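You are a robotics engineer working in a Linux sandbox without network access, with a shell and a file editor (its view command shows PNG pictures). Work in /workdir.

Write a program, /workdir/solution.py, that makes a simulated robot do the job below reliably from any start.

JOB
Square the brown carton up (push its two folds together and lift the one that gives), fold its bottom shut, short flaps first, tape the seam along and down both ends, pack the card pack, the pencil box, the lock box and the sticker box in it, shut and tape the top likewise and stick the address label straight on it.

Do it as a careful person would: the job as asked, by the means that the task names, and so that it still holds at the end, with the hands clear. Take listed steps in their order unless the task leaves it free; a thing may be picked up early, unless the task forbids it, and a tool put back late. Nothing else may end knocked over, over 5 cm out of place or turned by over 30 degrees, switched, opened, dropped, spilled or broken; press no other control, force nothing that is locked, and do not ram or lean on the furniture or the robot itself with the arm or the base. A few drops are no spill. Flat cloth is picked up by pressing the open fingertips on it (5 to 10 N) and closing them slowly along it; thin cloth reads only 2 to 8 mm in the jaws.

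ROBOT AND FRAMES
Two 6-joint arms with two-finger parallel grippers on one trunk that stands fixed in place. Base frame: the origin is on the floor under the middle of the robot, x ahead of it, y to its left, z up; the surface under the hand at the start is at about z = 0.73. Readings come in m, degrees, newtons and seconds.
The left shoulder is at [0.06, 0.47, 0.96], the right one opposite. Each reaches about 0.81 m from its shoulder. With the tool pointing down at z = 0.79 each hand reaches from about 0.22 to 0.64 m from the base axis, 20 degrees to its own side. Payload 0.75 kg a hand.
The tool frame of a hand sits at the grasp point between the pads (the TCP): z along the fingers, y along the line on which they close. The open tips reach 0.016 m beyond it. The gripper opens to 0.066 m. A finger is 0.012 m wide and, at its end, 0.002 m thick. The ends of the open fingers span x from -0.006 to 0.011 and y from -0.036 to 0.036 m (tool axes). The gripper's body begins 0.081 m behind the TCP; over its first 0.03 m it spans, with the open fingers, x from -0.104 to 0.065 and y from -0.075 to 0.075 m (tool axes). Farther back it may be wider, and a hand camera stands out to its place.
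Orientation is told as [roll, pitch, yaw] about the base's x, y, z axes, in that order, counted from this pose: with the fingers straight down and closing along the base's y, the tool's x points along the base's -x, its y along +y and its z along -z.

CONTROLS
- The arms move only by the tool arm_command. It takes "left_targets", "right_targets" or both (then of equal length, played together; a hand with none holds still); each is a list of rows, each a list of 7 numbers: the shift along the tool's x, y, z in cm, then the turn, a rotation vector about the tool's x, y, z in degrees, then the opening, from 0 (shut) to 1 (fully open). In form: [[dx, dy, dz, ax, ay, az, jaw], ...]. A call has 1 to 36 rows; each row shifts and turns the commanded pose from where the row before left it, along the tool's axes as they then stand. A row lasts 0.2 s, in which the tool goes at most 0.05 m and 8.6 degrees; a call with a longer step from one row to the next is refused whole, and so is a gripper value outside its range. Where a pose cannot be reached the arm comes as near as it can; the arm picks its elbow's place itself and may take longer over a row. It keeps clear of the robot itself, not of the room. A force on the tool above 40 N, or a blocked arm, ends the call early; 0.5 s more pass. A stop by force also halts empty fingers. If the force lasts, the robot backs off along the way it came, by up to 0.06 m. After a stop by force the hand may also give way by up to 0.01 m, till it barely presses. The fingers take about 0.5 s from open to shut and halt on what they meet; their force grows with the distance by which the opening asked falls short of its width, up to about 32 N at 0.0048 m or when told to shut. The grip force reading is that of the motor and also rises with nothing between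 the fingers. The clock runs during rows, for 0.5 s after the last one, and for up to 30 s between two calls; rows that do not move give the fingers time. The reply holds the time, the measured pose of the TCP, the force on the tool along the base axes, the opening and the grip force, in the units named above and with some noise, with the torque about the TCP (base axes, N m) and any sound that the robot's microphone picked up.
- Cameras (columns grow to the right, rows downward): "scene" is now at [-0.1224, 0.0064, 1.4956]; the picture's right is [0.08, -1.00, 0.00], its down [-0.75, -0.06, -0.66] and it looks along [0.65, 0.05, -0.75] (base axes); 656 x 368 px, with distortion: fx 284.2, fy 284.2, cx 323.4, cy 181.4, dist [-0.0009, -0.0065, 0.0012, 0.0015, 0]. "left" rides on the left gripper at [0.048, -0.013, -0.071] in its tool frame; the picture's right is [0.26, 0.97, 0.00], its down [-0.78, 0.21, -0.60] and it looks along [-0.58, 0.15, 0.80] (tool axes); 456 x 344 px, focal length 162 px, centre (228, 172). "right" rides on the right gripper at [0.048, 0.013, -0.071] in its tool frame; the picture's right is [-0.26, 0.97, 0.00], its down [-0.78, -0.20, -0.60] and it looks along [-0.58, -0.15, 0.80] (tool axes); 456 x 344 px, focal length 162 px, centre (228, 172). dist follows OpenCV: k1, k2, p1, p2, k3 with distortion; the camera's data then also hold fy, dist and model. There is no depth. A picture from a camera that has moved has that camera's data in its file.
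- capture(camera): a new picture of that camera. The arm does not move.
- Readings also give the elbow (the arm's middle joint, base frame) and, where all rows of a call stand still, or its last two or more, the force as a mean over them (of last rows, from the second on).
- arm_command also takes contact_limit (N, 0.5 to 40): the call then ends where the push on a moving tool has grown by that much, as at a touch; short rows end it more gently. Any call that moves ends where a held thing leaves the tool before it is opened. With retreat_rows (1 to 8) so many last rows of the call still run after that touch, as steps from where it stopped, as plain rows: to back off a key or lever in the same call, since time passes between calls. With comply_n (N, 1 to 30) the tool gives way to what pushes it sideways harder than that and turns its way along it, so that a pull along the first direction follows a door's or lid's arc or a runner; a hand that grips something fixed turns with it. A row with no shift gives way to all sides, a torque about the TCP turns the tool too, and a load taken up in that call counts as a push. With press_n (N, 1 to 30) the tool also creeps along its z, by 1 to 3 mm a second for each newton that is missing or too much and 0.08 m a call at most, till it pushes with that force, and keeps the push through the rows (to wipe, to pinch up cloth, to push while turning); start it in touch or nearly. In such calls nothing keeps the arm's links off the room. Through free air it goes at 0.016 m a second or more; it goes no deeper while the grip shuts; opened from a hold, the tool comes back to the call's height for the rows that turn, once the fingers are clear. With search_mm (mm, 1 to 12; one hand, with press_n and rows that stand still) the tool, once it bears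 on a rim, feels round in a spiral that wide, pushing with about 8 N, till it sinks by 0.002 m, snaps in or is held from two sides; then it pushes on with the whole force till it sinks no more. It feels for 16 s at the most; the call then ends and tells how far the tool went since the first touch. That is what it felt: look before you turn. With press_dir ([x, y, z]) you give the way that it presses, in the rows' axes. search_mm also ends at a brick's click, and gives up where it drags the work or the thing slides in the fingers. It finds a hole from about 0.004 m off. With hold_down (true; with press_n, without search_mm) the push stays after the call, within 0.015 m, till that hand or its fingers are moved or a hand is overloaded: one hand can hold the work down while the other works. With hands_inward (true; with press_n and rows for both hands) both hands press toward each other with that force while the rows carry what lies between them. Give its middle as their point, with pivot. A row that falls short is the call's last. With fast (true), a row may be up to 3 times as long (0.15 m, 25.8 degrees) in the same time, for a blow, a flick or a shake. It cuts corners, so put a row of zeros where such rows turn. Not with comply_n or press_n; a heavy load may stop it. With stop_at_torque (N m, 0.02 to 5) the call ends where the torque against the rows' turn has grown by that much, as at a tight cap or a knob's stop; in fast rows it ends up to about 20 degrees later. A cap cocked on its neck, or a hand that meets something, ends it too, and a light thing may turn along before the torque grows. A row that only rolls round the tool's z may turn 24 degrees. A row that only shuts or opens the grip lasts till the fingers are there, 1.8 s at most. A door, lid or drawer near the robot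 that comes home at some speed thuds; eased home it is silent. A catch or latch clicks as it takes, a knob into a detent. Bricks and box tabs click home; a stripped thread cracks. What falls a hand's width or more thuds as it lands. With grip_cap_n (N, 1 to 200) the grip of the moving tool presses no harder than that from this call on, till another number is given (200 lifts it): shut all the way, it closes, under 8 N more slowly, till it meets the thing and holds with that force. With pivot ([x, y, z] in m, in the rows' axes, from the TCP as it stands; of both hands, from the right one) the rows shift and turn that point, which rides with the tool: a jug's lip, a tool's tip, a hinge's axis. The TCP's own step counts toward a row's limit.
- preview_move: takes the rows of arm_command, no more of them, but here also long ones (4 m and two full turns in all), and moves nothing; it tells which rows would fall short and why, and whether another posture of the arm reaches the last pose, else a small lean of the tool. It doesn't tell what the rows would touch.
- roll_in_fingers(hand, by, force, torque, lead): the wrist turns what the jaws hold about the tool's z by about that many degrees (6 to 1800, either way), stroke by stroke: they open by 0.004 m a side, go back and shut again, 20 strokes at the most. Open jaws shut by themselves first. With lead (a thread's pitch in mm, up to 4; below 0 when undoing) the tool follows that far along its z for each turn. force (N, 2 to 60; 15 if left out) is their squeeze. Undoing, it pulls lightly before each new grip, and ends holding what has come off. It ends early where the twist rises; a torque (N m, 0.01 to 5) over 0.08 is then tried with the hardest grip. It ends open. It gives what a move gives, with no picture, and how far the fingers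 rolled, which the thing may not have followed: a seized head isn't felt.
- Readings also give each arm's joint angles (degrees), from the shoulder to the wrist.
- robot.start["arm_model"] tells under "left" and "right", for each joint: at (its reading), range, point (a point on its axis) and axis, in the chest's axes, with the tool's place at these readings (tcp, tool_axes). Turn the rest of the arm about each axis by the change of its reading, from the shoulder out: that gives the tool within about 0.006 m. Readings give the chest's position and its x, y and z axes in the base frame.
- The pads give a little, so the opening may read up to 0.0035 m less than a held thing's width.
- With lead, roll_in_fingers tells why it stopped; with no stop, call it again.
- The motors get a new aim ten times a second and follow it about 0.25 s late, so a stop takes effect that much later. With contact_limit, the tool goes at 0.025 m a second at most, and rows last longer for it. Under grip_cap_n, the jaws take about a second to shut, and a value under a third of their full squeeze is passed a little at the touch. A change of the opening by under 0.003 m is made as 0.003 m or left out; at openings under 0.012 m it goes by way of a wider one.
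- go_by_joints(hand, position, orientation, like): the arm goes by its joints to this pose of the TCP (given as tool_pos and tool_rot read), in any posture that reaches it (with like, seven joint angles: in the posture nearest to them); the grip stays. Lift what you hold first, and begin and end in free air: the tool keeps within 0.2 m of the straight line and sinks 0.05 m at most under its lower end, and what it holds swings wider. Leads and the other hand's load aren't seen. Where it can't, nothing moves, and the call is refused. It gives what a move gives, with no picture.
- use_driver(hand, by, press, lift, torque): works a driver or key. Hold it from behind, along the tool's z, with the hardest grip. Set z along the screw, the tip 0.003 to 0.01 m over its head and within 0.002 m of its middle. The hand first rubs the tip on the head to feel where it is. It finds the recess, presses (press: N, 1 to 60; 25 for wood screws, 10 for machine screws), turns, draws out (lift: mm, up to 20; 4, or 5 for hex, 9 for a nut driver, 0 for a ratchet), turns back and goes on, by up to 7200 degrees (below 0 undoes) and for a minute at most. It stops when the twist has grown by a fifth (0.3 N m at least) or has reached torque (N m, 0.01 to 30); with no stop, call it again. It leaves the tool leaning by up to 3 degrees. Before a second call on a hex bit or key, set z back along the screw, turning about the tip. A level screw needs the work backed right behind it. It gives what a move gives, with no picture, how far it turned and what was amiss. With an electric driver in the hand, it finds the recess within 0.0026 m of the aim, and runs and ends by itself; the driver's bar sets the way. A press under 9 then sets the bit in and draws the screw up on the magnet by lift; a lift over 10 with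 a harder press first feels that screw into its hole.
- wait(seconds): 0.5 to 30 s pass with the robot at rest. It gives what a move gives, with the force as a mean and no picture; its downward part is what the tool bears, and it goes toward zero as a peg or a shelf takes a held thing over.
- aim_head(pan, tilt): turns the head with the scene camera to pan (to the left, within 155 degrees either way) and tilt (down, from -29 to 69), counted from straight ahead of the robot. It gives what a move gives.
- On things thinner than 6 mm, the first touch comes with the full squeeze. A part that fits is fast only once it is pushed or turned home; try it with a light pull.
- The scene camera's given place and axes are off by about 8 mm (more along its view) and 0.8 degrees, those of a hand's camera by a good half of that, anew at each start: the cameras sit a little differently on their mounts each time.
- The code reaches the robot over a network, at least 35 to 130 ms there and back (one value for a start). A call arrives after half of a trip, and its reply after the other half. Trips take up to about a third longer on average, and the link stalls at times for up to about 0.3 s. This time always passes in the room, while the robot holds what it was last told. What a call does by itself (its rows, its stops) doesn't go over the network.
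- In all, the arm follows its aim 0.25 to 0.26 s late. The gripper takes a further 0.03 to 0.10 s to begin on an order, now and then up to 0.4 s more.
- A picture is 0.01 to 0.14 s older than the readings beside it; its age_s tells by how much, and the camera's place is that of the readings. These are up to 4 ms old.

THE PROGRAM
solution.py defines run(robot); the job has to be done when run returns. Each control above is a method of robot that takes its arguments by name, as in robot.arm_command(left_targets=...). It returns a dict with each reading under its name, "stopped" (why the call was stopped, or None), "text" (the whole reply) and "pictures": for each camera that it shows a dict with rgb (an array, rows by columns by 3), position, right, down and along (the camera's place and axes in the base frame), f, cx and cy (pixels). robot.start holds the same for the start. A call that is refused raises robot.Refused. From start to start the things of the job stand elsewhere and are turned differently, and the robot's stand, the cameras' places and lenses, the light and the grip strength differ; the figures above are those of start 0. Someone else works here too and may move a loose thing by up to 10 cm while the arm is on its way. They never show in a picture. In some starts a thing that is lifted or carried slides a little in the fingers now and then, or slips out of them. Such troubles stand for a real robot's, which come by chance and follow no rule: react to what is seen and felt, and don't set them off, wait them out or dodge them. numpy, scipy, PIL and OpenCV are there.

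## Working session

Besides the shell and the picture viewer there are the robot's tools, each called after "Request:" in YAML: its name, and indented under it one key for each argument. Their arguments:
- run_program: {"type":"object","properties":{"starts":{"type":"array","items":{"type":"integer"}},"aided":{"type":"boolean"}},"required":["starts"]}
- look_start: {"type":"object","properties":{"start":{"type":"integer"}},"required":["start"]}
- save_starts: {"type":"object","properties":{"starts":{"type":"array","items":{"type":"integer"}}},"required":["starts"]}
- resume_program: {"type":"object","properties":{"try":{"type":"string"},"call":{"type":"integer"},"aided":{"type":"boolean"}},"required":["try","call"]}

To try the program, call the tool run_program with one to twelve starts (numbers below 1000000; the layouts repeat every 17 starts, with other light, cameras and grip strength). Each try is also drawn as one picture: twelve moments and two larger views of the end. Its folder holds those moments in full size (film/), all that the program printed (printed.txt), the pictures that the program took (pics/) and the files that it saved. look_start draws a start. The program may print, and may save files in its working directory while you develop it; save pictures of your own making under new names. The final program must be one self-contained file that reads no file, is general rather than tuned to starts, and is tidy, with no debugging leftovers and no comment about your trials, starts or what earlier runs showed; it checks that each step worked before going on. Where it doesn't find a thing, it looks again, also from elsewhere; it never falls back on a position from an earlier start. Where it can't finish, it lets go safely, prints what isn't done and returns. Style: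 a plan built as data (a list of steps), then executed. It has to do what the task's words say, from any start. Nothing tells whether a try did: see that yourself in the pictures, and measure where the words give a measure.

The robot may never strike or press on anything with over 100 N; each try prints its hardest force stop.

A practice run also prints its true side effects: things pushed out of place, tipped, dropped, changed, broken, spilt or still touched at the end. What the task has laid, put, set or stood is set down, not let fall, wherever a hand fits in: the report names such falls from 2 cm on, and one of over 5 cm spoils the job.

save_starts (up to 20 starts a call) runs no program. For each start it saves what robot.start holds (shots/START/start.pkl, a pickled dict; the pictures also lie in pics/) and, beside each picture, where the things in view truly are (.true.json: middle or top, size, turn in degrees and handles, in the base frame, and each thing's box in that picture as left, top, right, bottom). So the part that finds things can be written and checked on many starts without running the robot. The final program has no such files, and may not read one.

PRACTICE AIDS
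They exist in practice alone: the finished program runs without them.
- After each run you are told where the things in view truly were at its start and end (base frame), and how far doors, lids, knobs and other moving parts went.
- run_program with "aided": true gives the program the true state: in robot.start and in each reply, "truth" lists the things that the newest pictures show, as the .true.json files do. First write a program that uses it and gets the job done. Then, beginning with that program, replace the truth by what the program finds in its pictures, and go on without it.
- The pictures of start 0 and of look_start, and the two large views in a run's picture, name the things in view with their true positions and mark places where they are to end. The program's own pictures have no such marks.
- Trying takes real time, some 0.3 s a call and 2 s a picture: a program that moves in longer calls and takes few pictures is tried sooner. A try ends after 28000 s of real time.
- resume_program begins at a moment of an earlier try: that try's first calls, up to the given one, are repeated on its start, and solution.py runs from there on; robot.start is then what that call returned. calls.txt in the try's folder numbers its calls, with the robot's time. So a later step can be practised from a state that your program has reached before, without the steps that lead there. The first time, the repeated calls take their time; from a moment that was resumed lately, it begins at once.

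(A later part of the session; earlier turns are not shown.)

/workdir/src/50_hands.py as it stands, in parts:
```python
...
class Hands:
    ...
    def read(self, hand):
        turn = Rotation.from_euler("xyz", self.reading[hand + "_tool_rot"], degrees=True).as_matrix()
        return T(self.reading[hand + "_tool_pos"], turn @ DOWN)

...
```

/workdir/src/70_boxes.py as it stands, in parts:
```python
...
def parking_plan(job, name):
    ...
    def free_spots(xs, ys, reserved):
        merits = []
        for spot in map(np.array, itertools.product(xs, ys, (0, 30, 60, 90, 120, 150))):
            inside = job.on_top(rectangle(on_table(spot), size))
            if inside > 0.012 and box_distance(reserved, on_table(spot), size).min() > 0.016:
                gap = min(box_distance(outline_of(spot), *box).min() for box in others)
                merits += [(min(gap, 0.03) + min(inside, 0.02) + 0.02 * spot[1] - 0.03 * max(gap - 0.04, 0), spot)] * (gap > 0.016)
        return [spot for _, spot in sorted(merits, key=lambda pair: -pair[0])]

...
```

```bash
cd /workdir; cat src/30_vision.py src/40_things.py src/45_carton.py
```

```text
# ---------------------------------------------------------------- pictures and edge fitting

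CELL = 0.004
GRID = np.stack(np.meshgrid(np.arange(0.17, 0.87, CELL), np.arange(-0.76, 0.6, CELL), TABLE, indexing="ij"), -1)[:, :, 0]
WOOD = np.array([0.0, 0.25, 0.27])
Colour = namedtuple("Colour", "hue width palest deepest darkest lightest", defaults=(9.0, -1.0, 9.0))


def camera_place(picture):
    axes = np.array([picture["right"], picture["down"], picture["along"]], float).T
    u, _, v = np.linalg.svd(axes)
    return T(picture["position"], u @ v)


class View:
    """A picture and where its camera stood; free marks what is not the robot, body what is neither wood nor card."""

    def __init__(self, picture, place):
        self.place, self.rgb = place, np.asarray(picture["rgb"])
        self.focal = np.array([picture["f"], picture.get("fy", picture["f"])], float)
        self.centre = np.array([picture["cx"], picture["cy"]], float) - 0.5
        self.lens = np.array(picture.get("dist", np.zeros(5)), float)
        r, g, b = np.moveaxis(np.log(self.rgb.astype(np.float32) + 12), 2, 0)
        self.tones = np.dstack([(r + g + b) / 3, 1.5 * (r - g), 1.0 * (g - b)])
        soft = cv2.GaussianBlur(self.rgb, (0, 0), 1).astype(np.float32)
        top, low = soft.max(2), soft.min(2)
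        robot = ((top < 100) & (top - low < 9 + 0.12 * top)).astype(np.uint8)
        robot = cv2.morphologyEx(robot, cv2.MORPH_OPEN, np.ones((5, 5), np.uint8))
        self.free = 1 - cv2.dilate(robot, np.ones((3, 3), np.uint8)).astype(np.float32)
        self.wood = self.wood_tones()
        self.body = np.clip(np.linalg.norm((self.tones - self.wood)[..., 1:], axis=2) / 0.1 - 1.1, 0, 1)

    def pixels(self, points, place=None):
        local = app(inv(self.place if place is None else place), points)
        x, y = np.moveaxis(local[..., :2] / np.maximum(local[..., 2:], 1e-3), -1, 0)
        k1, k2, p1, p2, k3 = self.lens
        r2 = np.minimum(x * x + y * y, 4)
        gain = 1 + r2 * (k1 + r2 * (k2 + r2 * k3))
        bent = [x * gain + 2 * p1 * x * y + p2 * (r2 + 2 * x * x), y * gain + 2 * p2 * x * y + p1 * (r2 + 2 * y * y)]
        return np.stack(bent, -1) * self.focal + self.centre

    def on_level(self, pixels, height):
        """The points at this height that the pixels show."""
        matrix = np.array([[self.focal[0], 0, self.centre[0]], [0, self.focal[1], self.centre[1]], [0, 0, 1]])
        flat = cv2.undistortPoints(np.array(pixels, np.float64).reshape(-1, 1, 2), matrix, self.lens)[:, 0]
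        rays = np.c_[flat, np.ones(len(flat))] @ self.place[:3, :3].T
        return self.place[:3, 3] + rays * ((height - self.place[2, 3]) / np.minimum(rays[:, 2:], -1e-3))

    def sample(self, image, pixels):
        grid = np.asarray(pixels, np.float32)
        flat = grid.reshape(-1, grid.shape[-2], 2)
        got = cv2.remap(image, flat, None, cv2.INTER_LINEAR, borderValue=0)
        return got.reshape(grid.shape[:-1] + image.shape[2:])

    def plan(self, image, height, grid=GRID):
        """The image as seen from above, if all in it lay at this height."""
        return self.sample(image, self.pixels(grid + (height - TABLE) * Z))

    def wood_tones(self):
        """The wood in the middle of the table is the measure of all colours."""
        middle = GRID[30:112:2, 45:260:2]
        shown = self.plan(self.free, TABLE, middle) > 0.9
        tones = self.plan(self.tones, TABLE, middle)[shown] if shown.sum() > 200 else self.tones[self.free > 0]
        return np.median(tones, axis=0) if len(tones) else np.zeros(3, np.float32)

    def painted(self, colour):
        """1 where a pixel has this colour, else 0."""
        light, red, yellow = np.moveaxis(cv2.GaussianBlur(self.tones, (0, 0), 0.6) - self.wood + WOOD, 2, 0)
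        depth, hue = np.hypot(red, yellow), np.degrees(np.arctan2(yellow, red))
        right = (np.abs(wrap(hue - colour.hue)) <= colour.width) & (depth >= colour.palest) & (depth < colour.deepest)
        return (right & (light > colour.darkest) & (light < colour.lightest)).astype(np.float32)

    def uncover(self, points):
        """Tells that what is dark between these points is not the robot."""
        if (app(inv(self.place), points)[:, 2] > 0.03).all():
            hull = cv2.convexHull(self.pixels(points).clip(-2000, 2000).astype(np.int32))
            cv2.fillConvexPoly(self.free, hull, 1.0)
            cv2.polylines(self.free, [hull], True, 1.0, 9)

    def edge_strength(self, ends, inside, reach):
        """For each short line: how much of an edge or dark streak runs beside it, pixel by pixel, 0 to 1."""
        run = ends[:, 1] - ends[:, 0]
        normal = run[:, ::-1] * [-1, 1] / np.linalg.norm(run, axis=1, keepdims=True)
        along = ends[:, None, 0] + run[:, None] * np.linspace(0.05, 0.95, 10)[:, None]
        grid = along[:, :, None] + normal[:, None, None] * np.arange(-reach - 3, reach + 4)[:, None]
        tones = self.sample(self.tones, grid).mean(1)
        step = gaussian_filter1d(tones, 1.1, axis=1, order=1) * 1.1
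        streak = gaussian_filter1d(tones[..., 0], 1.1, axis=1, order=2).clip(0) * 1.5
        energy = np.sqrt((step ** 2).sum(2) + streak ** 2)
        entering = gaussian_filter1d(self.sample(self.body, grid).mean(1), 1.5, axis=1, order=1) * inside[:, None]
        likely = np.where(inside[:, None] == 0, 1, np.clip(entering * 7, 0, 1))
        energy = np.where(inside[:, None] == 0, energy, np.linalg.norm(step * [0.4, 1, 1], axis=2))
        hidden = maximum_filter1d(1 - self.sample(self.free, grid).mean(1), 5, axis=1) > 0.05
        return normal, (likely * energy / (energy + 0.014))[:, 3:-3], hidden[:, 3:-3]


def covered(eye, points, faces):
    """Which points lie behind one of the faces (parallelograms), seen from the eye."""
    if not len(faces):
        return np.zeros(len(points), bool)
    corner, u, v = faces[:, 0], faces[:, 1] - faces[:, 0], faces[:, 3] - faces[:, 0]
    normal = np.cross(u, v)
    rays = points - eye
    share = ((corner - eye) * normal).sum(1) / (rays @ normal.T + 1e-12)
    hit = eye + rays[:, None] * share[..., None] - corner
    area = (normal ** 2).sum(1)
    a, b = (hit * np.cross(v, normal)).sum(2) / area, (hit * np.cross(normal, u)).sum(2) / area
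    before = (1 - share) * np.linalg.norm(rays, axis=1)[:, None] > 0.005
    return (before & (share > 0) & (a > 0) & (a < 1) & (b > 0) & (b < 1)).any(1)


class Pieces:
    """The edges of a shape that a view should show, cut into short lines.

    An edge is its two ends and two more points. For the edge of a coloured body these lie on its two faces,
    and it counts only as part of the body's outline; for any other edge they repeat its ends.
    """

    def __init__(self, view, shape, place=None, length=14):
        self.view = view
        edges, faces = shape
        place = view.place if place is None else place
        spans = np.linalg.norm(np.diff(view.pixels(edges[:, :2], place), axis=1)[:, 0], axis=1)
        rays = edges - place[:3, 3]
        sides = np.sign(np.round((np.cross(rays[:, 0], rays[:, 1])[:, None] * rays[:, 2:]).sum(2), 9))
        counts = np.clip(np.minimum(spans / length, np.linalg.norm(edges[:, 1] - edges[:, 0], axis=1) / 0.018), 1, 12).astype(int)
        self.edge = np.repeat(np.arange(len(edges)), counts)
        self.share = np.concatenate([0.04 + 0.92 * (np.arange(n)[:, None] + [0, 1]) / n for n in counts])
        points = self.points(edges)
        ends = view.pixels(points, place)
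        height, width = view.free.shape
        keep = ((ends > 2) & (ends < [width - 3, height - 3])).all((1, 2))
        keep &= (sides[:, 0] == sides[:, 1])[self.edge]
        keep &= (app(inv(place), points)[..., 2] > 0.03).all(1) & (np.linalg.norm(ends[:, 1] - ends[:, 0], axis=1) > 4)
        keep &= ~covered(place[:3, 3], points.reshape(-1, 3), faces).reshape(-1, 2).any(1)
        self.edge, self.share, self.ends = self.edge[keep], self.share[keep], ends[keep]
        self.inside = sides[self.edge, 0]

    def points(self, edges):
        start, end = edges[self.edge, :1], edges[self.edge, 1:2]
        return start + (end - start) * self.share[..., None]

    def look(self, reach):
        self.normal, self.strength, self.hidden = self.view.edge_strength(self.ends, self.inside, reach)

    def shift(self, edges, place=None):
        """How far each piece has gone across itself, in pixels, when the edges lie like this."""
        middle = self.view.pixels(self.points(edges).mean(1), place)
        return ((middle - self.ends.mean(1)) * self.normal).sum(1)

    def nearest_edges(self):
        """Where the edge beside each piece lies, and how much to trust it."""
        self.look(4)
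        strength = np.where(self.hidden, 0, self.strength)
        peak = (strength[:, 1:-1] >= strength[:, :-2]) & (strength[:, 1:-1] >= strength[:, 2:])
        at = (strength[:, 1:-1] * peak * np.exp(-np.arange(-3, 4) ** 2 / 40)).argmax(1) + 1
        rows = np.arange(len(at))
        left, top, right = (self.strength[rows, at + k] for k in (-1, 0, 1))
        self.found = at - 4 + np.clip((right - left) / np.maximum(4 * top - 2 * left - 2 * right, 1e-6), -0.5, 0.5)
        self.trust = np.clip((top - 0.25) / 0.35, 0, 1) * peak[rows, at - 1] * ~self.hidden[rows, at]


class Fit:
    """Numbers that lay a shape's edges on the edges seen in the views."""

    def __init__(self, views, shape, guess, spread, places=None, start=None, rounds=3):
        self.views, self.shape = views, shape
        self.places = places or (lambda values: [view.place for view in views])
        self.guess, self.spread = np.array(guess, float), np.array(spread, float)
        self.values, self.score, self.seen, self.doubt = self.guess if start is None else start, 0.0, 0, self.spread
        for narrow in (1.0, 0.35) if start is None else ():
            self.search(narrow)
        for _ in range(rounds):
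            self.refine()

    def cut(self):
        shape = self.shape(self.values)
        return [(k, pieces) for k, place in enumerate(self.places(self.values))
                for pieces in [Pieces(self.views[k], shape, place)] if len(pieces.edge)]

    def slopes(self, parts):
        def shifts(values):
            edges, places = self.shape(values)[0], self.places(values)
            return np.concatenate([pieces.shift(edges, places[k]) for k, pieces in parts])

        here = shifts(self.values)
        return here, np.array([(shifts(self.values + step) - here) * 20 for step in np.diag(self.spread / 20)]).T

    def search(self, narrow):
        parts = self.cut()
        if not parts:
            return
        for _, pieces in parts:
            pieces.look(1)
        here, slopes = self.slopes(parts)
        reach = int(np.clip(2.5 * narrow * np.percentile(np.linalg.norm(slopes, axis=1), 85), 5, 70))
        for _, pieces in parts:
            pieces.look(reach)
        strength = np.concatenate([np.where(pieces.hidden, 0.4, pieces.strength) for _, pieces in parts])
        random = np.random.default_rng(0)
        rows, start = np.arange(len(here)), (self.values - self.guess) / self.spread
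        best, width = np.zeros((1, len(start))), narrow
        for blur in np.geomspace(max(reach / 10, 1), 0.7, 6):
            soft = gaussian_filter1d(maximum_filter1d(strength, 1 + 2 * int(blur / 1.5), axis=1), blur, axis=1)
            soft[:, [0, -1]] = 0.25
            tries = best[random.integers(len(best), size=3000)]
            tries = np.vstack([best, tries + random.normal(size=tries.shape) * width * (random.random(tries.shape) < 0.7)])
            at = np.clip(np.rint(tries @ slopes.T + here + reach), 0, 2 * reach).astype(int)
            merit = soft[rows, at].sum(1) - 0.25 * ((tries + start) ** 2).sum(1)
            best, width = tries[np.argsort(-merit)[:40]], width * 0.55
        self.values = self.values + best[0] * self.spread

    def refine(self):
        parts = self.parts = self.cut()
        if not parts:
            return
        for _, pieces in parts:
            pieces.nearest_edges()
        here, slopes = self.slopes(parts)
        wanted = np.concatenate([pieces.found for _, pieces in parts]) - here
        trust = np.concatenate([pieces.trust for _, pieces in parts])
        start, step = (self.values - self.guess) / self.spread, np.zeros(len(self.guess))
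        for _ in range(6):
            miss = wanted - slopes @ step
            weight = trust / (1 + (miss / 0.9) ** 2)
            normal = slopes.T @ (slopes * weight[:, None]) + np.eye(len(step))
            step = np.linalg.solve(normal, slopes.T @ (weight * wanted) - start)
        self.values = self.values + step * self.spread
        self.doubt = np.sqrt(np.diag(np.linalg.inv(normal))) * self.spread
        shown = ~np.concatenate([pieces.hidden[:, 4] for _, pieces in parts])
        self.seen = int(shown.sum())
        self.score = float((trust * np.exp(-(miss / 1.6) ** 2)).sum() / (self.seen + 2))


# ---------------------------------------------------------------- what the things look like

Item = namedtuple("Item", "size colour")
ITEMS = {
    "card pack": Item((0.092, 0.056, 0.024), Colour(-4, 20, 0.18, 0.85)),
    "pencil box": Item((0.096, 0.046, 0.018), Colour(77, 14, 0.58)),
    "lock box": Item((0.062, 0.042, 0.032), Colour(219, 25, 0.25)),
    "sticker box": Item((0.054, 0.054, 0.028), Colour(147, 22, 0.25)),
}
RED = Colour(5, 16, 0.95)
WHITE = Colour(0, 180, 0.0, 0.13, 0.25)
DARK = Colour(0, 180, 0.0, 0.2, -9.0, -0.3)
BROWN = Colour(47, 18, 0.22, 0.62)
FEEDER_SIZE, LABEL_SIZE, LABEL_HEIGHT, LABEL_AHEAD = (0.118, 0.12, 0.075), (0.06, 0.076), 0.076, 0.053
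LEAFLET_SIZE = (0.19, 0.42, 0.28)
FLAT_SIZE, FLAT_MIDDLE = (0.244, 0.36, 0.013), T([0, -0.075, 0])
GUN_HEIGHT, ROLL, ROLL_RADIUS, HUB_RADIUS = 0.029, np.array([0.033, 0.007, 0]), 0.056, 0.038
HANDLE = T([-0.0905, -0.017, -0.015]), (0.125, 0.022, 0.03)
NO_FACES = np.zeros((0, 4, 3))


def plain(lines):
    return np.tile(lines, (1, 2, 1))


def outline(faces):
    return plain(np.stack([faces, np.roll(faces, -1, axis=1)], 2).reshape(-1, 2, 3))


def joined(shapes):
    return tuple(np.concatenate(part) for part in zip(*shapes))


def rectangle(place, size):
    return app(place, np.array([[1, 1, 0], [-1, 1, 0], [-1, -1, 0], [1, -1, 0]]) * [size[0] / 2, size[1] / 2, 0])


def box_shape(place, size):
    """Edges and faces of a box that stands on the origin of its place."""
    low, high = rectangle(place, size), rectangle(place @ T(size[2] * Z), size)
    after, before = [1, 2, 3, 0], [3, 0, 1, 2]
    edges = [(low, low[after], low[before], high), (high, high[after], high[before], low), (low, high, low[after], low[before])]
    return np.vstack([np.stack(edge, 1) for edge in edges]), np.vstack([[high], np.stack([low, low[after], high[after], high], 1)])


def label_shape(place):
    corners = rectangle(place, LABEL_SIZE)
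    return np.stack([np.roll(corners, -k, 0) for k in range(4)], 1), NO_FACES


def feeder_shape(place):
    """The feeder; its x leads away from the label that sticks out of it."""
    return np.zeros((0, 4, 3)), box_shape(place, FEEDER_SIZE)[1]


def flat_shape(place):
    """The flat carton; its place is under the middle of the lower long wall, y toward the left fold."""
    lines = [[[x, y0, z0], [x, y1, z1]] for x in (-0.121, -0.044, 0.044, 0.121)
             for y0, z0, y1, z1 in ((0.104, 0.008, -0.044, 0.012), (-0.046, 0.012, -0.254, 0.012))]
    lines += [[[x0, y, z], [x1, y, z]] for y, z in ((0.105, 0.006), (-0.045, 0.012), (-0.255, 0.010))
              for x0, x1 in ((-0.121, -0.046), (-0.044, 0.044), (0.046, 0.121))]
    return plain(app(place, lines)), NO_FACES


def gun_shape(place, side=1):
    """The handle and one side of the roll; x leads from the handle to the roller, z along the roll's axis."""
    turns = np.radians(np.arange(0, 360, 24))
    circle = np.stack([np.cos(turns), np.sin(turns), 0 * turns], 1)
    rings = [ROLL + circle * radius * 1.007 + side * 0.024 * Z for radius in (ROLL_RADIUS, HUB_RADIUS)]
    return joined([(outline(app(place, rings)), NO_FACES), box_shape(place @ HANDLE[0], HANDLE[1])])


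def shape_of(name, spot):
    """A thing as it lies on the table."""
    place = on_table(spot)
    if name in ITEMS:
        return box_shape(place, ITEMS[name].size)
    return {"flat": flat_shape, "feeder": feeder_shape, "gun": lambda at: gun_shape(raised(at, GUN_HEIGHT))}[name](place)


# ---------------------------------------------------------------- finding the things anywhere on the table

def colour_map(views, colour, height):
    """Seen from above: the share of the views that show this colour there."""
    votes = sum(view.plan(view.painted(colour), height) for view in views)
    return (votes / np.maximum(sum(view.plan(view.free, height) for view in views), 1)).astype(np.float32)


def blur(image, width):
    return cv2.GaussianBlur(image, (0, 0), width / CELL)


def summits(merit, count):
    """The cells of the best few summits of a map."""
    tops = np.argwhere(merit == cv2.dilate(merit, np.ones((15, 15))))
    return [tuple(cell) for cell in tops[np.argsort(-merit[tuple(tops.T)])[:count]]]


def square_grid(half, spacing):
    steps = np.arange(-round(half / spacing), round(half / spacing) + 1) * spacing
    return np.stack(np.meshgrid(steps, steps, 0, indexing="ij"), -1)[:, :, 0]


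def matched(merit_on, width):
    """Spots in the order of their merit; merit_on gives it for a turned grid of points."""
    found = []
    for turn in np.arange(-width, width + 1, 5.0):
        points = app(on_table([0.45, -0.15, turn]), square_grid(0.66, CELL))
        merit = merit_on(points) * (np.abs(points[..., :2] - [0.45, -0.15]) < [0.27, 0.58]).all(-1)
        found += [(merit[cell], [*points[cell][:2], turn]) for cell in summits(merit, 3)]
    return [spot for _, spot in sorted(found, key=lambda pair: -pair[0])]


def pattern(lines=(), boxes=()):
    """A small map round its middle, of lines and of weighted rectangles."""
    image = np.zeros((141, 141), np.float32)
    cell = lambda point: (round(point[1] / CELL) + 70, round(point[0] / CELL) + 70)
    for start, end in lines:
        cv2.line(image, cell(start), cell(end), 1.0)
    for start, end, weight in boxes:
        cv2.rectangle(image, cell(start), cell(end), weight, -1)
    return image


def flat_guesses(views):
    lines = flat_shape(T())[0][:, :2]
    lengthwise = np.abs(lines[:, 1, 1] - lines[:, 0, 1]) > 0.01
    strangers = [view.free * (1 - view.painted(BROWN)) for view in views]

    def merit_on(points):
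        merit = 0
        for view, strange in zip(views, strangers):
            tones, free, strange = (view.plan(image, TABLE + 0.01, points) for image in (view.tones, view.free, strange))
            for axis, chosen in enumerate((lengthwise, ~lengthwise)):
                smooth = gaussian_filter1d(tones, 3, axis=1 - axis)
                step = (gaussian_filter1d(smooth, 0.9, axis=axis, order=1) ** 2).sum(2)
                energy = np.sqrt(step + (1.5 * gaussian_filter1d(smooth[..., 0], 0.9, axis=axis, order=2).clip(0)) ** 2)
                edges = cv2.erode(free, np.ones((7, 7))) * energy / (energy + 0.014)
                edges = maximum_filter1d(edges - gaussian_filter1d(edges, 5, axis=axis), 3, axis=axis)
                merit += cv2.filter2D(edges, -1, pattern(lines[chosen]), borderType=0)
            merit -= cv2.filter2D(strange, -1, pattern(boxes=[((-0.12, -0.25), (0.12, 0.1), 0.1)]), borderType=0)
        return merit

    return matched(merit_on, 75)[:8]


def gun_guesses(views):
    red = pattern(boxes=[((-0.17, -0.05), (-0.02, 0.02), -0.5), ((-0.153, -0.03), (-0.028, -0.004), 2.0), ((0.0, -0.026), (0.066, 0.04), 1.0)])
    maps = [view.painted(RED) for view in views]
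    return matched(lambda points: cv2.filter2D(sum(view.plan(image, TABLE + 0.046, points) for view, image in zip(views, maps)), -1, red), 90)[:2]


def silhouette(views, masks, point, size, turns):
    """The spot near the point at which a box covers most of the masks, and how well it is filled."""
    grid, best = square_grid(0.15, 0.002) + [*point, TABLE], (0, None, -np.inf)
    maps = [view.plan(mask, TABLE, grid) for view, mask in zip(views, masks)]
    for turn in turns:
        merit, area = 0, 0
        for view, seen in zip(views, maps):
            shadow = view.on_level(view.pixels(box_points(on_table([*point, turn]), size, 1)), TABLE)
            hull = cv2.convexHull(((shadow[:, 1::-1] - point[::-1]) / 0.002 + 75).clip(0, 150).round().astype(np.int32))
            stencil = cv2.fillConvexPoly(np.zeros((151, 151), np.float32), hull, 1.0)
            merit += cv2.filter2D(seen, -1, stencil, borderType=0)[55:96, 55:96]
            area += (stencil * (seen != 0)).sum()
        cell = np.unravel_index(merit.argmax(), merit.shape)
        best = max(best, (merit[cell] / max(area, 0.3 * stencil.sum()), [*grid[55:96, 55:96][cell][:2], turn], merit[cell]), key=lambda found: found[-1])
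    return np.array(best[1]), best[0]


def find_feeder(views):
    level = TABLE + LABEL_HEIGHT
    white, dark = (sum(view.plan(view.painted(colour), level) for view in views) / len(views) for colour in (WHITE, DARK))
    merit = blur(white, 0.02) * np.roll(blur(dark, 0.025), -16, axis=0) * (1 - 2.5 * blur(white, 0.07)).clip(0)
    masks = [2 * np.maximum(view.body, 1 - view.free) - 1 for view in views]
    spot, filled = silhouette(views, masks, GRID[summits(merit, 1)[0]][:2] + [LABEL_AHEAD - 0.005, 0], FEEDER_SIZE, range(-44, 45, 4))
    return spot if filled > 0.5 else None


def find_item(views, name):
    size, colour = ITEMS[name]
    share = colour_map(views, colour, TABLE + size[2] * 0.7)
    merit = blur(share, 0.028) - 1.5 * blur(share, 0.08)
    if merit.max() < 0.02:
        return None
    others = lambda view: sum(view.painted(item.colour) for other, item in ITEMS.items() if other != name)
    masks = [view.free * (2 * view.body * (1 - others(view)) - 1) for view in views]
    spot, filled = silhouette(views, masks, GRID[summits(merit, 1)[0]][:2], size, range(0, 180, 5))
    return spot if filled > 0.4 else None


def spot_fit(views, name, guess, spread=(0.008, 0.008, 4)):
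    return Fit(views, lambda spot: shape_of(name, spot), guess, spread)


def find(views, name, last=None):
    """The spot of a thing wherever these views show it, or None; where it last was is looked at too."""
    if name == "feeder":
        return find_feeder(views)
    if name in ITEMS:
        spot = find_item(views, name)
        return spot if spot is None or len(views) == 1 else spot_fit(views, name, spot, (0.004, 0.004, 4)).values
    guesses = {"flat": flat_guesses, "gun": gun_guesses}[name](views) + ([] if last is None else [last])
    best = max((spot_fit(views, name, guess) for guess in guesses), key=lambda fit: fit.score ** 2 * fit.seen)
    return best.values if best.score > 0.5 and best.seen > 12 else None


def largest_patch(mask):
    """The outline of the largest patch of a map, as points on the table."""
    contours = cv2.findContours(mask.astype(np.uint8), cv2.RETR_EXTERNAL, cv2.CHAIN_APPROX_NONE)[0]
    cells = max(contours, key=cv2.contourArea)[:, 0] if contours else np.zeros((0, 2), int)
    return GRID[cells[:, 1], cells[:, 0], :2]


def find_table(view):
    """The outline of what the view shows of the table."""
    wood = view.plan(view.painted(BROWN._replace(darkest=-0.35)), TABLE)
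    return cv2.convexHull(largest_patch(cv2.morphologyEx(wood, cv2.MORPH_OPEN, np.ones((5, 5))) > 0.5).astype(np.float32))


def find_leaflet(view):
    """The spot of the folded card that stands at the back, or None."""
    white = view.plan(view.painted(WHITE._replace(darkest=0.1)), TABLE) * (GRID[..., 1] > -0.6)
    rim = largest_patch(cv2.morphologyEx(white, cv2.MORPH_CLOSE, np.ones((7, 7))) > 0.5)
    if len(rim) < 120:
        return None
    turn = max(range(-25, 26), key=lambda turn: np.histogram(along := rim @ Rz(turn)[:2, 0], 1, along.min() + np.array([0, 0.012]))[0][0])
    local = rim @ Rz(turn)[:2, :2]
    foot = local[local[:, 0] < local[:, 0].min() + 0.015]
    return np.array([*Rz(turn)[:2, :2] @ [foot[:, 0].min() + LEAFLET_SIZE[0] / 2, foot[:, 1].max() - LEAFLET_SIZE[1] / 2], turn])


def boxes_of(name, spot):
    """Boxes that hold a thing on the table."""
    place = on_table(spot)
    if name == "gun":
        return [(place @ T(ROLL), (0.112, 0.066, 0.058)), (place @ T(ROLL), (0.066, 0.112, 0.058)), (place @ T(ROLL), (0.094, 0.094, 0.058)),
                (place @ T([-0.09, -0.017, 0]), (0.127, 0.024, 0.046)), (place @ T([0.105, -0.04, 0]), (0.1, 0.046, 0.056))]
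    if name == "feeder":
        return [(place, FEEDER_SIZE), (place @ T([-LABEL_AHEAD, 0, LABEL_HEIGHT - 0.003]), (*LABEL_SIZE, 0.004))]
    if name == "leaflet":
        return [(place, (*LEAFLET_SIZE[:2], 0.1)), (place, (0.12, LEAFLET_SIZE[1], 0.19)), (place, (0.06, *LEAFLET_SIZE[1:]))]
    return [(place @ FLAT_MIDDLE, FLAT_SIZE)] if name == "flat" else [(place, ITEMS[name].size)]


# ---------------------------------------------------------------- the opened carton

# Its place is the middle of its four walls: y along the seam toward the near end, x toward the left long wall.
HALF_WIDE, HALF_LONG, FLAP = 0.075, 0.105, 0.076
SHORT_HINGE, LONG_HINGE, LID, BOARD = 0.042, 0.046, 0.049, 0.004
ON_FLAPS, ON_BOTTOM = LONG_HINGE + FLAP, LID
Carton = namedtuple("Carton", "spot skew flaps height lying", defaults=(False,))
OPEN, SHUT = (0.0,) * 4, (90.0,) * 4  # the upper flaps: left, near, right, far; inward counts up


def place_of(carton):
    if carton.lying:
        skew = np.radians(carton.skew)
        return on_table(carton.spot) @ T([0, HALF_WIDE * np.sin(skew), BOARD + HALF_WIDE * np.cos(skew)], Ry(-90))
    return raised(on_table(carton.spot), carton.height)


def panels_of(carton):
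    """Walls and flaps as parallelograms, each beginning with its hinge."""
    across, along = HALF_WIDE * Rz(carton.skew)[:, 0] + BOARD / 2 * X, (HALF_LONG + BOARD / 2) * Y
    corners = np.array([across - along, across + along, along - across, -across - along])
    panels = []
    for k, angle in enumerate(np.radians(carton.flaps)):
        start, end, hinge = corners[k], corners[(k + 1) % 4], (LONG_HINGE, SHORT_HINGE)[k % 2] * Z
        run = unit(end - start)
        panels.append([start - hinge, end - hinge, end + hinge, start + hinge])
        swings = [(hinge, np.cos(angle) * Z + np.sin(angle) * np.cross(Z, run))] if k % 2 == 0 or min(carton.flaps[::2]) < 75 else []
        for level, way in swings + ([(-hinge, -Z)] if carton.height == ON_FLAPS else []):
            a, b = start + level + BOARD * run * (k % 2), end + level - BOARD * run * (k % 2)
            panels.append([a, b, b + FLAP * way, a + FLAP * way])
    return app(place_of(carton), panels)


def carton_shape(carton):
    panels = panels_of(carton)
    return outline(panels), panels


def carton_box(carton):
    place = on_table(carton.spot)
    points = app(inv(place), panels_of(carton).reshape(-1, 3))
    low, high = points.min(0), points.max(0)
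    return place @ T((low + high) / 2 * [1, 1, 0]), (*(high - low + BOARD)[:2], high[2] + BOARD)
```

```bash
cd /workdir; cat dev/wrap.py dev/src.py dev/plan0.py dev/plan2.py dev/topview.py dev/fake.py dev/g.py; cat rs.sh last.sh
```

```text
# ======================= dev only
import pickle, time, base64, sys, traceback
np.set_printoptions(precision=3, suppress=True, linewidth=190)
class Log:
    def __init__(s, robot):
        s.robot = robot; s.Refused = robot.Refused; s.start = robot.start; s.t0 = time.time(); s.n = 0; s.truth = {}; s.fresh = {}
        s.items = [('start', {}, s.strip(robot.start))]; s.marks = {}
    def strip(s, r):
        if 'truth' in r: s.fresh = {t['name']: t for t in r['truth']}; s.truth.update(s.fresh)
        r = dict(r); r['pictures'] = {c: {k: v for k, v in p.items() if k != 'rgb'} for c, p in r.get('pictures', {}).items()}
        return r
    def __getattr__(s, n):
        def f(**k):
            r = getattr(s.robot, n)(**k); s.n += 1; s.items.append((n, k, s.strip(r)))
            if r.get('stopped'): print('   STOP', r['stopped'][:110])
            for key in r:
                if 'out of reach' in key: print('   SHORT', key[:12], str(r[key])[:150])
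            return r
        return f
f0 = lambda v: ','.join(f'{x:.0f}' for x in v)
_play = Hands.play
def play(s, paths, jaws=None, **o):
    n = len(s.heard); ok = _play(s, paths, jaws, **o); fr = sys._getframe(1)
    while fr.f_code.co_name in ('move', 'grip', 'settle', 'travel', 'rest', '<lambda>', '<dictcomp>'): last = fr.f_code.co_name; fr = fr.f_back
    print(f"#{LOG.n} {s.reading['t']:.0f}s {fr.f_code.co_name}:{sys._getframe(1).f_code.co_name}", *(f"{h[0]} {f0(s.at(h)[:3,3]*1000)} e {f0((s.at(h)-s.aim[h])[:3,3]*1000)} F {f0(s.reading[h+'_ft_force'])} g {s.gap(h)*1000:.1f} |" for h in paths), s.heard[n:].strip())
    return ok
Hands.play = play
def mark(job, step=None):
    h = job.hands; r = h.robot; h.robot = None
    LOG.marks[LOG.n] = pickle.dumps((job, step, LOG.n, LOG.truth)); h.robot = r
def state(tag=''):
    o = []
    for n, t in LOG.fresh.items():
        if 'now' in t:
            if 'flap' in n and abs(t['now']) < 1.5 or ('back wall' in n or 'right wall' in n) and 'brown carton left wall' in LOG.fresh: continue
            o.append(''.join(w[0] for w in n.split()[2:]).upper() + f"={t['now']:.0f}")
    g = lambda n: np.array(LOG.fresh['brown carton ' + n]['centre'])
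    for a, b, turn in (('left wall', 'right wall', -90), ('left top flap', 'right top flap', -90), ('left bottom flap', 'right bottom flap', -90)):
        if all('brown carton ' + n in LOG.fresh for n in (a, b)):
            d = g(a) - g(b); o.append(f"at {f0((g(a)+g(b))*500)} yaw {wrap(np.degrees(np.arctan2(d[1],d[0]))+turn-45,180)+45:.0f}"); break
    print('   TRUE', tag, ' '.join(sorted(o)))
_run = globals().get('run')
def run(robot):
    global LOG
    LOG = Log(robot); out = sys.stdout; sys.stdout = open('log.txt', 'w', buffering=1)
    try: (globals().get('body') or _run)(LOG)
    except Exception: traceback.print_exc(file=sys.stdout)
    finally:
        pickle.dump(LOG.items, open('log.pkl', 'wb')); pickle.dump(LOG.marks, open('marks.pkl', 'wb')); print('real', round(time.time() - LOG.t0)); sys.stdout.close(); sys.stdout = out
import glob as _g
for _f in sorted(_g.glob('/workdir/src/*.py')): exec(compile(open(_f).read(),_f,'exec'))
import pickle,json,glob,os,sys,time
np.set_printoptions(precision=3,suppress=True,linewidth=190)
def read(r,h): return T(r[h+'_tool_pos'],Rotation.from_euler('xyz',r[h+'_tool_rot'],degrees=True).as_matrix()@DOWN)
from PIL import Image
def load(run):
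    """list of (call, camera, picture, reply)"""
    d=glob.glob('/workdir/runs/'+run)[0]; out=[]; last={}; J={}
    for f in sorted(glob.glob(d+'/pics/*.json')): J[f]=json.load(open(f))
    used=set()
    for i,(n,k,r) in enumerate(pickle.load(open(d+"/log.pkl","rb"))):
        last=r={**last,**r}
        for c,p in r['pictures'].items():
            f=[x for x,j in J.items() if x not in used and x.endswith(c+'.json') and np.allclose(j['position'],p['position'],atol=1e-4) and abs(j.get('age_s',0)-p.get('age_s',0))<1e-4]
            if f: used.add(f[0]); out.append((i,c,dict(p,rgb=np.array(Image.open(f[0].replace('.json','.png')).convert('RGB'))),r))
    return out
def draw(view,shape,place=None,s=2,crop=None,mask=False):
    im=view.rgb.copy()
    if mask: im[view.free<.5]=(im[view.free<.5]*.5+[0,0,90]).astype(np.uint8)
    im=cv2.resize(im,None,fx=s,fy=s,interpolation=cv2.INTER_CUBIC); P=Pieces(view,shape,place)
    if len(P.edge):
        P.nearest_edges()
        for e,f,t,h in zip(P.ends,P.found,P.trust,P.hidden[:,4]):
            a,b=((e+.5)*s-.5)*16; a,b=a*.75+b*.25,a*.25+b*.75
            cv2.line(im,tuple(a.astype(int)),tuple(b.astype(int)),(0,120,255) if h else (0,255,0) if t>.4 and abs(f)<1.5 else (255,0,0),1,cv2.LINE_AA,4)
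    if crop: im=im[int(crop[1]*s):int(crop[3]*s),int(crop[0]*s):int(crop[2]*s)]
    return im
def sheet(ims,cols,name='a'):
    h=max(i.shape[0] for i in ims); w=max(i.shape[1] for i in ims); ims=[np.pad(i,((0,h-i.shape[0]),(0,w-i.shape[1]),(0,0))) for i in ims]; ims+=[ims[0]*0]*(-len(ims)%cols)
    Image.fromarray(np.vstack([np.hstack(ims[i:i+cols]) for i in range(0,len(ims),cols)])).save(f'/workdir/v/{name}.png')
SURVEYS={int(d.split('start')[1])%17:os.path.basename(d) for d in sorted(glob.glob('/workdir/runs/071_*'))+sorted(glob.glob('/workdir/runs/07[23]_*'))}
def truth_of(L):
    tr={}
    for i,c,p,r in L:
        for t in r.get('truth',[]): tr[t['name']]=t
    return tr
def true_spots(tr):
    o={n:np.array([*tr[n]['centre'][:2],tr[n]['yaw']]) for n in ITEMS}
    c=tr['brown carton inside']; o['flat']=np.array([*(np.array(c['top'])+Rz(c['yaw']+90)@[.04,0,0])[:2],c['yaw']+90])
    o['gun']=np.array([*tr['red tape gun']['centre'][:2],tr['red tape gun']['yaw']]); t=tr['label feeder']; o['feeder']=np.array([*t['centre'][:2],t['yaw']+90]); return o
def miss(n,a,b):
    d=np.array(a)-b; d[2]=wrap(d[2],90 if n=='sticker box' else 180 if n in ITEMS else 360); return d*[1000,1000,1]
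exec(open('/workdir/dev/topview.py').read())
class R0: start=pickle.load(open('/workdir/shots/0/start.pkl','rb'))
def job_of(k):
    j=Job(R0); j.hands.room={}; sp,j.table=WORLDS[k]
    for n,v in sp.items(): j.note(n,v)
    return j
fr=lambda r:' '.join(f'{n[:4]} {v*1000:.0f}' for n,v in r.items() if v<.02)
exec(open('/workdir/dev/plan0.py').read())
def one(k):
    j=job_of(k); t=time.time(); top=Top(j.table,tag=k); top.things(j.spots,.7); choose_spots(j)
    out=[f'{n[:4]} {s[0]*100:.0f},{s[1]*100:.0f},{s[2]:.0f} {fr({a:b for a,b in j.room_at(SKETCHES[n],s).items() if a not in ITEMS and b<.014})}' for n,s in j.chosen.items()]
    for p in top.P(j.reserved()).astype(int): cv2.circle(top.im,tuple(p),0,(0,200,200))
    for _ in range(10):
        way=sorted([n for n in ITEMS if box_distance(j.reserved(),*j.hands.room[n][0]).min()<.01 or packing_grip(j,n,j.spots[n]) is None],key=lambda n:-j.spots[n][1])
        if not way: break
        for n in way:
            try: h,g,s=parking_plan(j,n); j.note(n,s); out.append(f'{n[:4]}:{h[0]}{np.degrees(np.arccos(-g[2,2])):.0f}'); break
            except Trouble: out.append(n[:4]+' FAIL')
        else: break
    top.things(j.spots)
    return f'{k} {time.time()-t:.0f}s '+' | '.join(out),top.im
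if __name__=='__main__':
    import multiprocessing as mp
    r=mp.Pool(2).map(one,range(17)); print('\n'.join(x[0] for x in r)); sheet([x[1] for x in r],4)
exec(open('/workdir/dev/src.py').read())
WORLDS=pickle.load(open('/workdir/dev/worlds.pkl','rb'))
COL={'card pack':(255,0,200),'pencil box':(200,160,0),'lock box':(0,0,255),'sticker box':(0,160,0),'feeder':(0,0,0),'leaflet':(150,150,150),'gun':(255,0,0),'flat':(150,90,30)}
class Top:
    def __init__(s,hull=None,S=330,tag=''):
        s.S=S; s.im=np.full((int(.72*S),int(1.25*S),3),255,np.uint8)
        for x in np.arange(.1,.9,.1): s.line([[x,-.8],[x,.8]],(230,230,230))
        for y in np.arange(-.7,.7,.1): s.line([[0,y],[1,y]],(230,230,230) if abs(y)>.01 else (180,180,180))
        if hull is not None: s.line(hull[:,0],(0,150,150),True)
        cv2.putText(s.im,str(tag),(5,20),0,.6,(0,0,0))
    def P(s,p): p=np.asarray(p)[...,:2]; return np.stack([(.52-p[...,1])*s.S,(.85-p[...,0])*s.S],-1)
    def line(s,p,col,closed=False): cv2.polylines(s.im,[(s.P(p)*16).astype(np.int32)],closed,col,1,cv2.LINE_AA,4)
    def box(s,b,col): s.line(rectangle(*b),col,True)
    def things(s,spots,fade=0):
        for n,v in spots.items():
            if v is not None:
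                for b in boxes_of(n,v): s.box(b,tuple(int(c+(255-c)*fade) for c in COL[n]))
if __name__=='__main__':
    ims=[]
    for k,(sp,h) in sorted(WORLDS.items()):
        t=Top(h,tag=k); t.things(sp); ims.append(t.im)
    sheet(ims,4)
"""dry run of solution.py on a kinematic stand-in: python3 dev/fake.py START"""
import sys,pickle,json,copy,os
exec(open('/workdir/solution.py').read())
class Fake:
    class Refused(Exception): pass
    def __init__(s,n):
        s.start=pickle.load(open(f'/workdir/shots/{n}/start.pkl','rb')); tr={}
        for c in('scene','left','right'):
            for t in json.load(open(f'/workdir/shots/{n}/pics/000_{c}.true.json'))['things']: tr[t['name']]=t
        s.start['truth']=list(tr.values()); s.r=copy.copy(s.start)
        s.M={h:T(s.r[h+'_tool_pos'],Rotation.from_euler('xyz',s.r[h+'_tool_rot'],degrees=True).as_matrix()@DOWN) for h in SIDE}
    def arm_command(s,**k):
        s.r=dict(s.r)
        for h in SIDE:
            assert len(k.get(h+'_targets',[]))<=36
            for row in k.get(h+'_targets',[]):
                assert np.linalg.norm(row[:3])<=5*(3 if k.get('fast') else 1) and np.linalg.norm(row[3:6])<=8.6*(3 if k.get('fast') else 1),row
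                s.M[h]=s.M[h]@T(np.array(row[:3])/100,rotm(row[3:6])); q,m=joints_for(h,s.M[h])
                if m<-2: print('FAKE unreachable',h,q,m)
                s.r[h+'_finger_gap']=round(row[6]*0.0659,4)
            s.r[h+'_tool_pos']=list(s.M[h][:3,3]); s.r[h+'_tool_rot']=list(Rotation.from_matrix(s.M[h][:3,:3]@DOWN).as_euler('xyz',degrees=True))
        s.r['t']=round(s.r['t']+.5+.2*len(k.get('left_targets',k.get('right_targets'))),1); return s.r
    def __getattr__(s,n): return lambda **k: s.r
os.makedirs('/tmp/fake',exist_ok=True); os.chdir('/tmp/fake'); run(Fake(int(sys.argv[1])))
RC=np.array([.141,-.05,0])
def gunpose(S,s,z,t,x=0):
    R=Rz(90)@np.array([-X,Z,Y]).T@Rz(-t)
    return S@T(np.array([x,-s,z])-R@RC,R)
def gstate(b,S,*cams):
    snap(b,*cams)
    if 'red tape gun' not in b.fresh: print('   no gun'); return
    G=true_gun(b,(b.at('right')@inv(b.mem['H']))[:3,:3]); H=inv(G)@b.at('right'); K=inv(S)@G
    print('   roller',(app(K,RC)*1000).round(0),'gx',K[:3,0],'gz',K[:3,2],'H',(H[:3,3]*1000).round(0),rotv(H[:3,:3]@Rz(180)@R0).round(0),[n for n in b.fresh if 'carton' not in n and 'tape' in n and 'gun' not in n]); return H
#!/bin/bash
# rs.sh RUN CALL files... : build solution.py with the Bot state of that call
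cd /workdir; r=$1; c=$2; shift 2; ./mk.sh "$@"
python3 - <<PY
import pickle,base64,glob
m=pickle.load(open(glob.glob('runs/$r*')[0]+'/marks.pkl','rb'))[$c]
open('solution.py','a').write('\nINIT=%r\n'%base64.b64encode(m).decode())
PY
#!/bin/bash
d=$(ls -d /workdir/runs/* | sort -t/ -k4 -n | tail -1); cat $d/printed.txt | sed 's/ M \[[^]]*\]//; s/ tNone//; s/  */ /g; s/\[ /[/g; s/ \]/]/g' | cut -c1-${1:-200}
```

```bash
cd /workdir; python3 - <<'E'
p='src/70_boxes.py'; s=open(p).read()
s=s.replace("""                merits += [(min(gap, 0.03) + min(inside, 0.02) + 0.02 * spot[1] - 0.03 * max(gap - 0.04, 0), spot)] * (gap > 0.016)
""","""                if gap > 0.016:
                    merits.append((min(gap, 0.03) + min(inside, 0.02) + 0.02 * spot[1] - 0.03 * max(gap - 0.04, 0), spot))
""")
open(p,'w').write(s)
E
OMP_NUM_THREADS=1 timeout 550 python3 dev/plan2.py
```

```text
0 4s open 45,-16,0  | work 37,-8,55  | pack 35,-2,-31  | popp 40,-10,-20 
1 8s open 45,-14,0  | work 37,-10,60  | pack 36,-1,-31  | popp 48,-14,14  | lock:l0 | card:l0
2 9s open 41,-14,0 robo 12 | work 40,-12,50  | pack 37,-1,-31  | popp 33,-18,-10  | stic:l0 | penc:l0
3 13s open 39,-10,10 reac 13 robo 12 | work 39,-10,50  | pack 35,-2,-31  | popp 36,-14,-10  | penc:l15 | lock:l0 | stic:l0 | card FAIL
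4 9s open 43,-10,10  | work 37,-10,55  | pack 36,-1,-31  | popp 39,-12,-10  | card:l0 | penc:l0
5 8s open 45,-14,0  | work 38,-12,55  | pack 36,-1,-31  | popp 38,-16,0  | card:l0 | penc:l15
6 9s open 45,-12,10  | work 37,-10,55  | pack 36,-1,-31  | popp 40,-16,0  | penc:r42 | stic:l0
7 11s open 41,-10,10  | work 37,-10,55  | pack 36,-1,-31  | popp 36,-20,0  | lock:l0 | card:l0 | penc:r30 | penc:l0
8 8s open 45,-14,0  | work 40,-10,50  | pack 41,2,-24  | popp 38,-16,0  | penc:l30 | lock:l0
9 10s open 43,-12,10 reac 14 | work 37,-10,55  | pack 36,-1,-31  | popp 40,-14,-10  | penc:l0 | card:l15
10 11s open 43,-10,10  | work 37,-10,55  | pack 36,-1,-31  | popp 32,-12,0  | card:l0 | stic FAIL
11 8s open 45,-12,0  | work 37,-13,45 gun 5 reac 10 | pack 36,-1,-31  | popp 33,-2,-10  | stic:l0
12 10s open 43,-10,10  | work 37,-8,55  | pack 36,-1,-31  | popp 38,-8,-10  | stic:l30 | card:l0
13 8s open 41,-16,0 feed 8 reac 4 robo 12 | work 38,-12,55  | pack 36,0,-31  | popp 34,-20,0  | penc:l15 | card:l0
14 8s open 45,-14,0  | work 40,-10,50  | pack 41,2,-24  | popp 44,-10,-10  | card:l0 | penc:l15
15 11s open 39,-14,-10 feed 4 robo 3 | work 37,-12,55  | pack 36,0,-31  | popp 40,-16,10  | penc:l0 | lock:r15 | lock:l0 | card:l0
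16 7s open 45,-12,10  | work 37,-10,55  | pack 36,-1,-31  | popp 42,-12,-12  | card:l0
```

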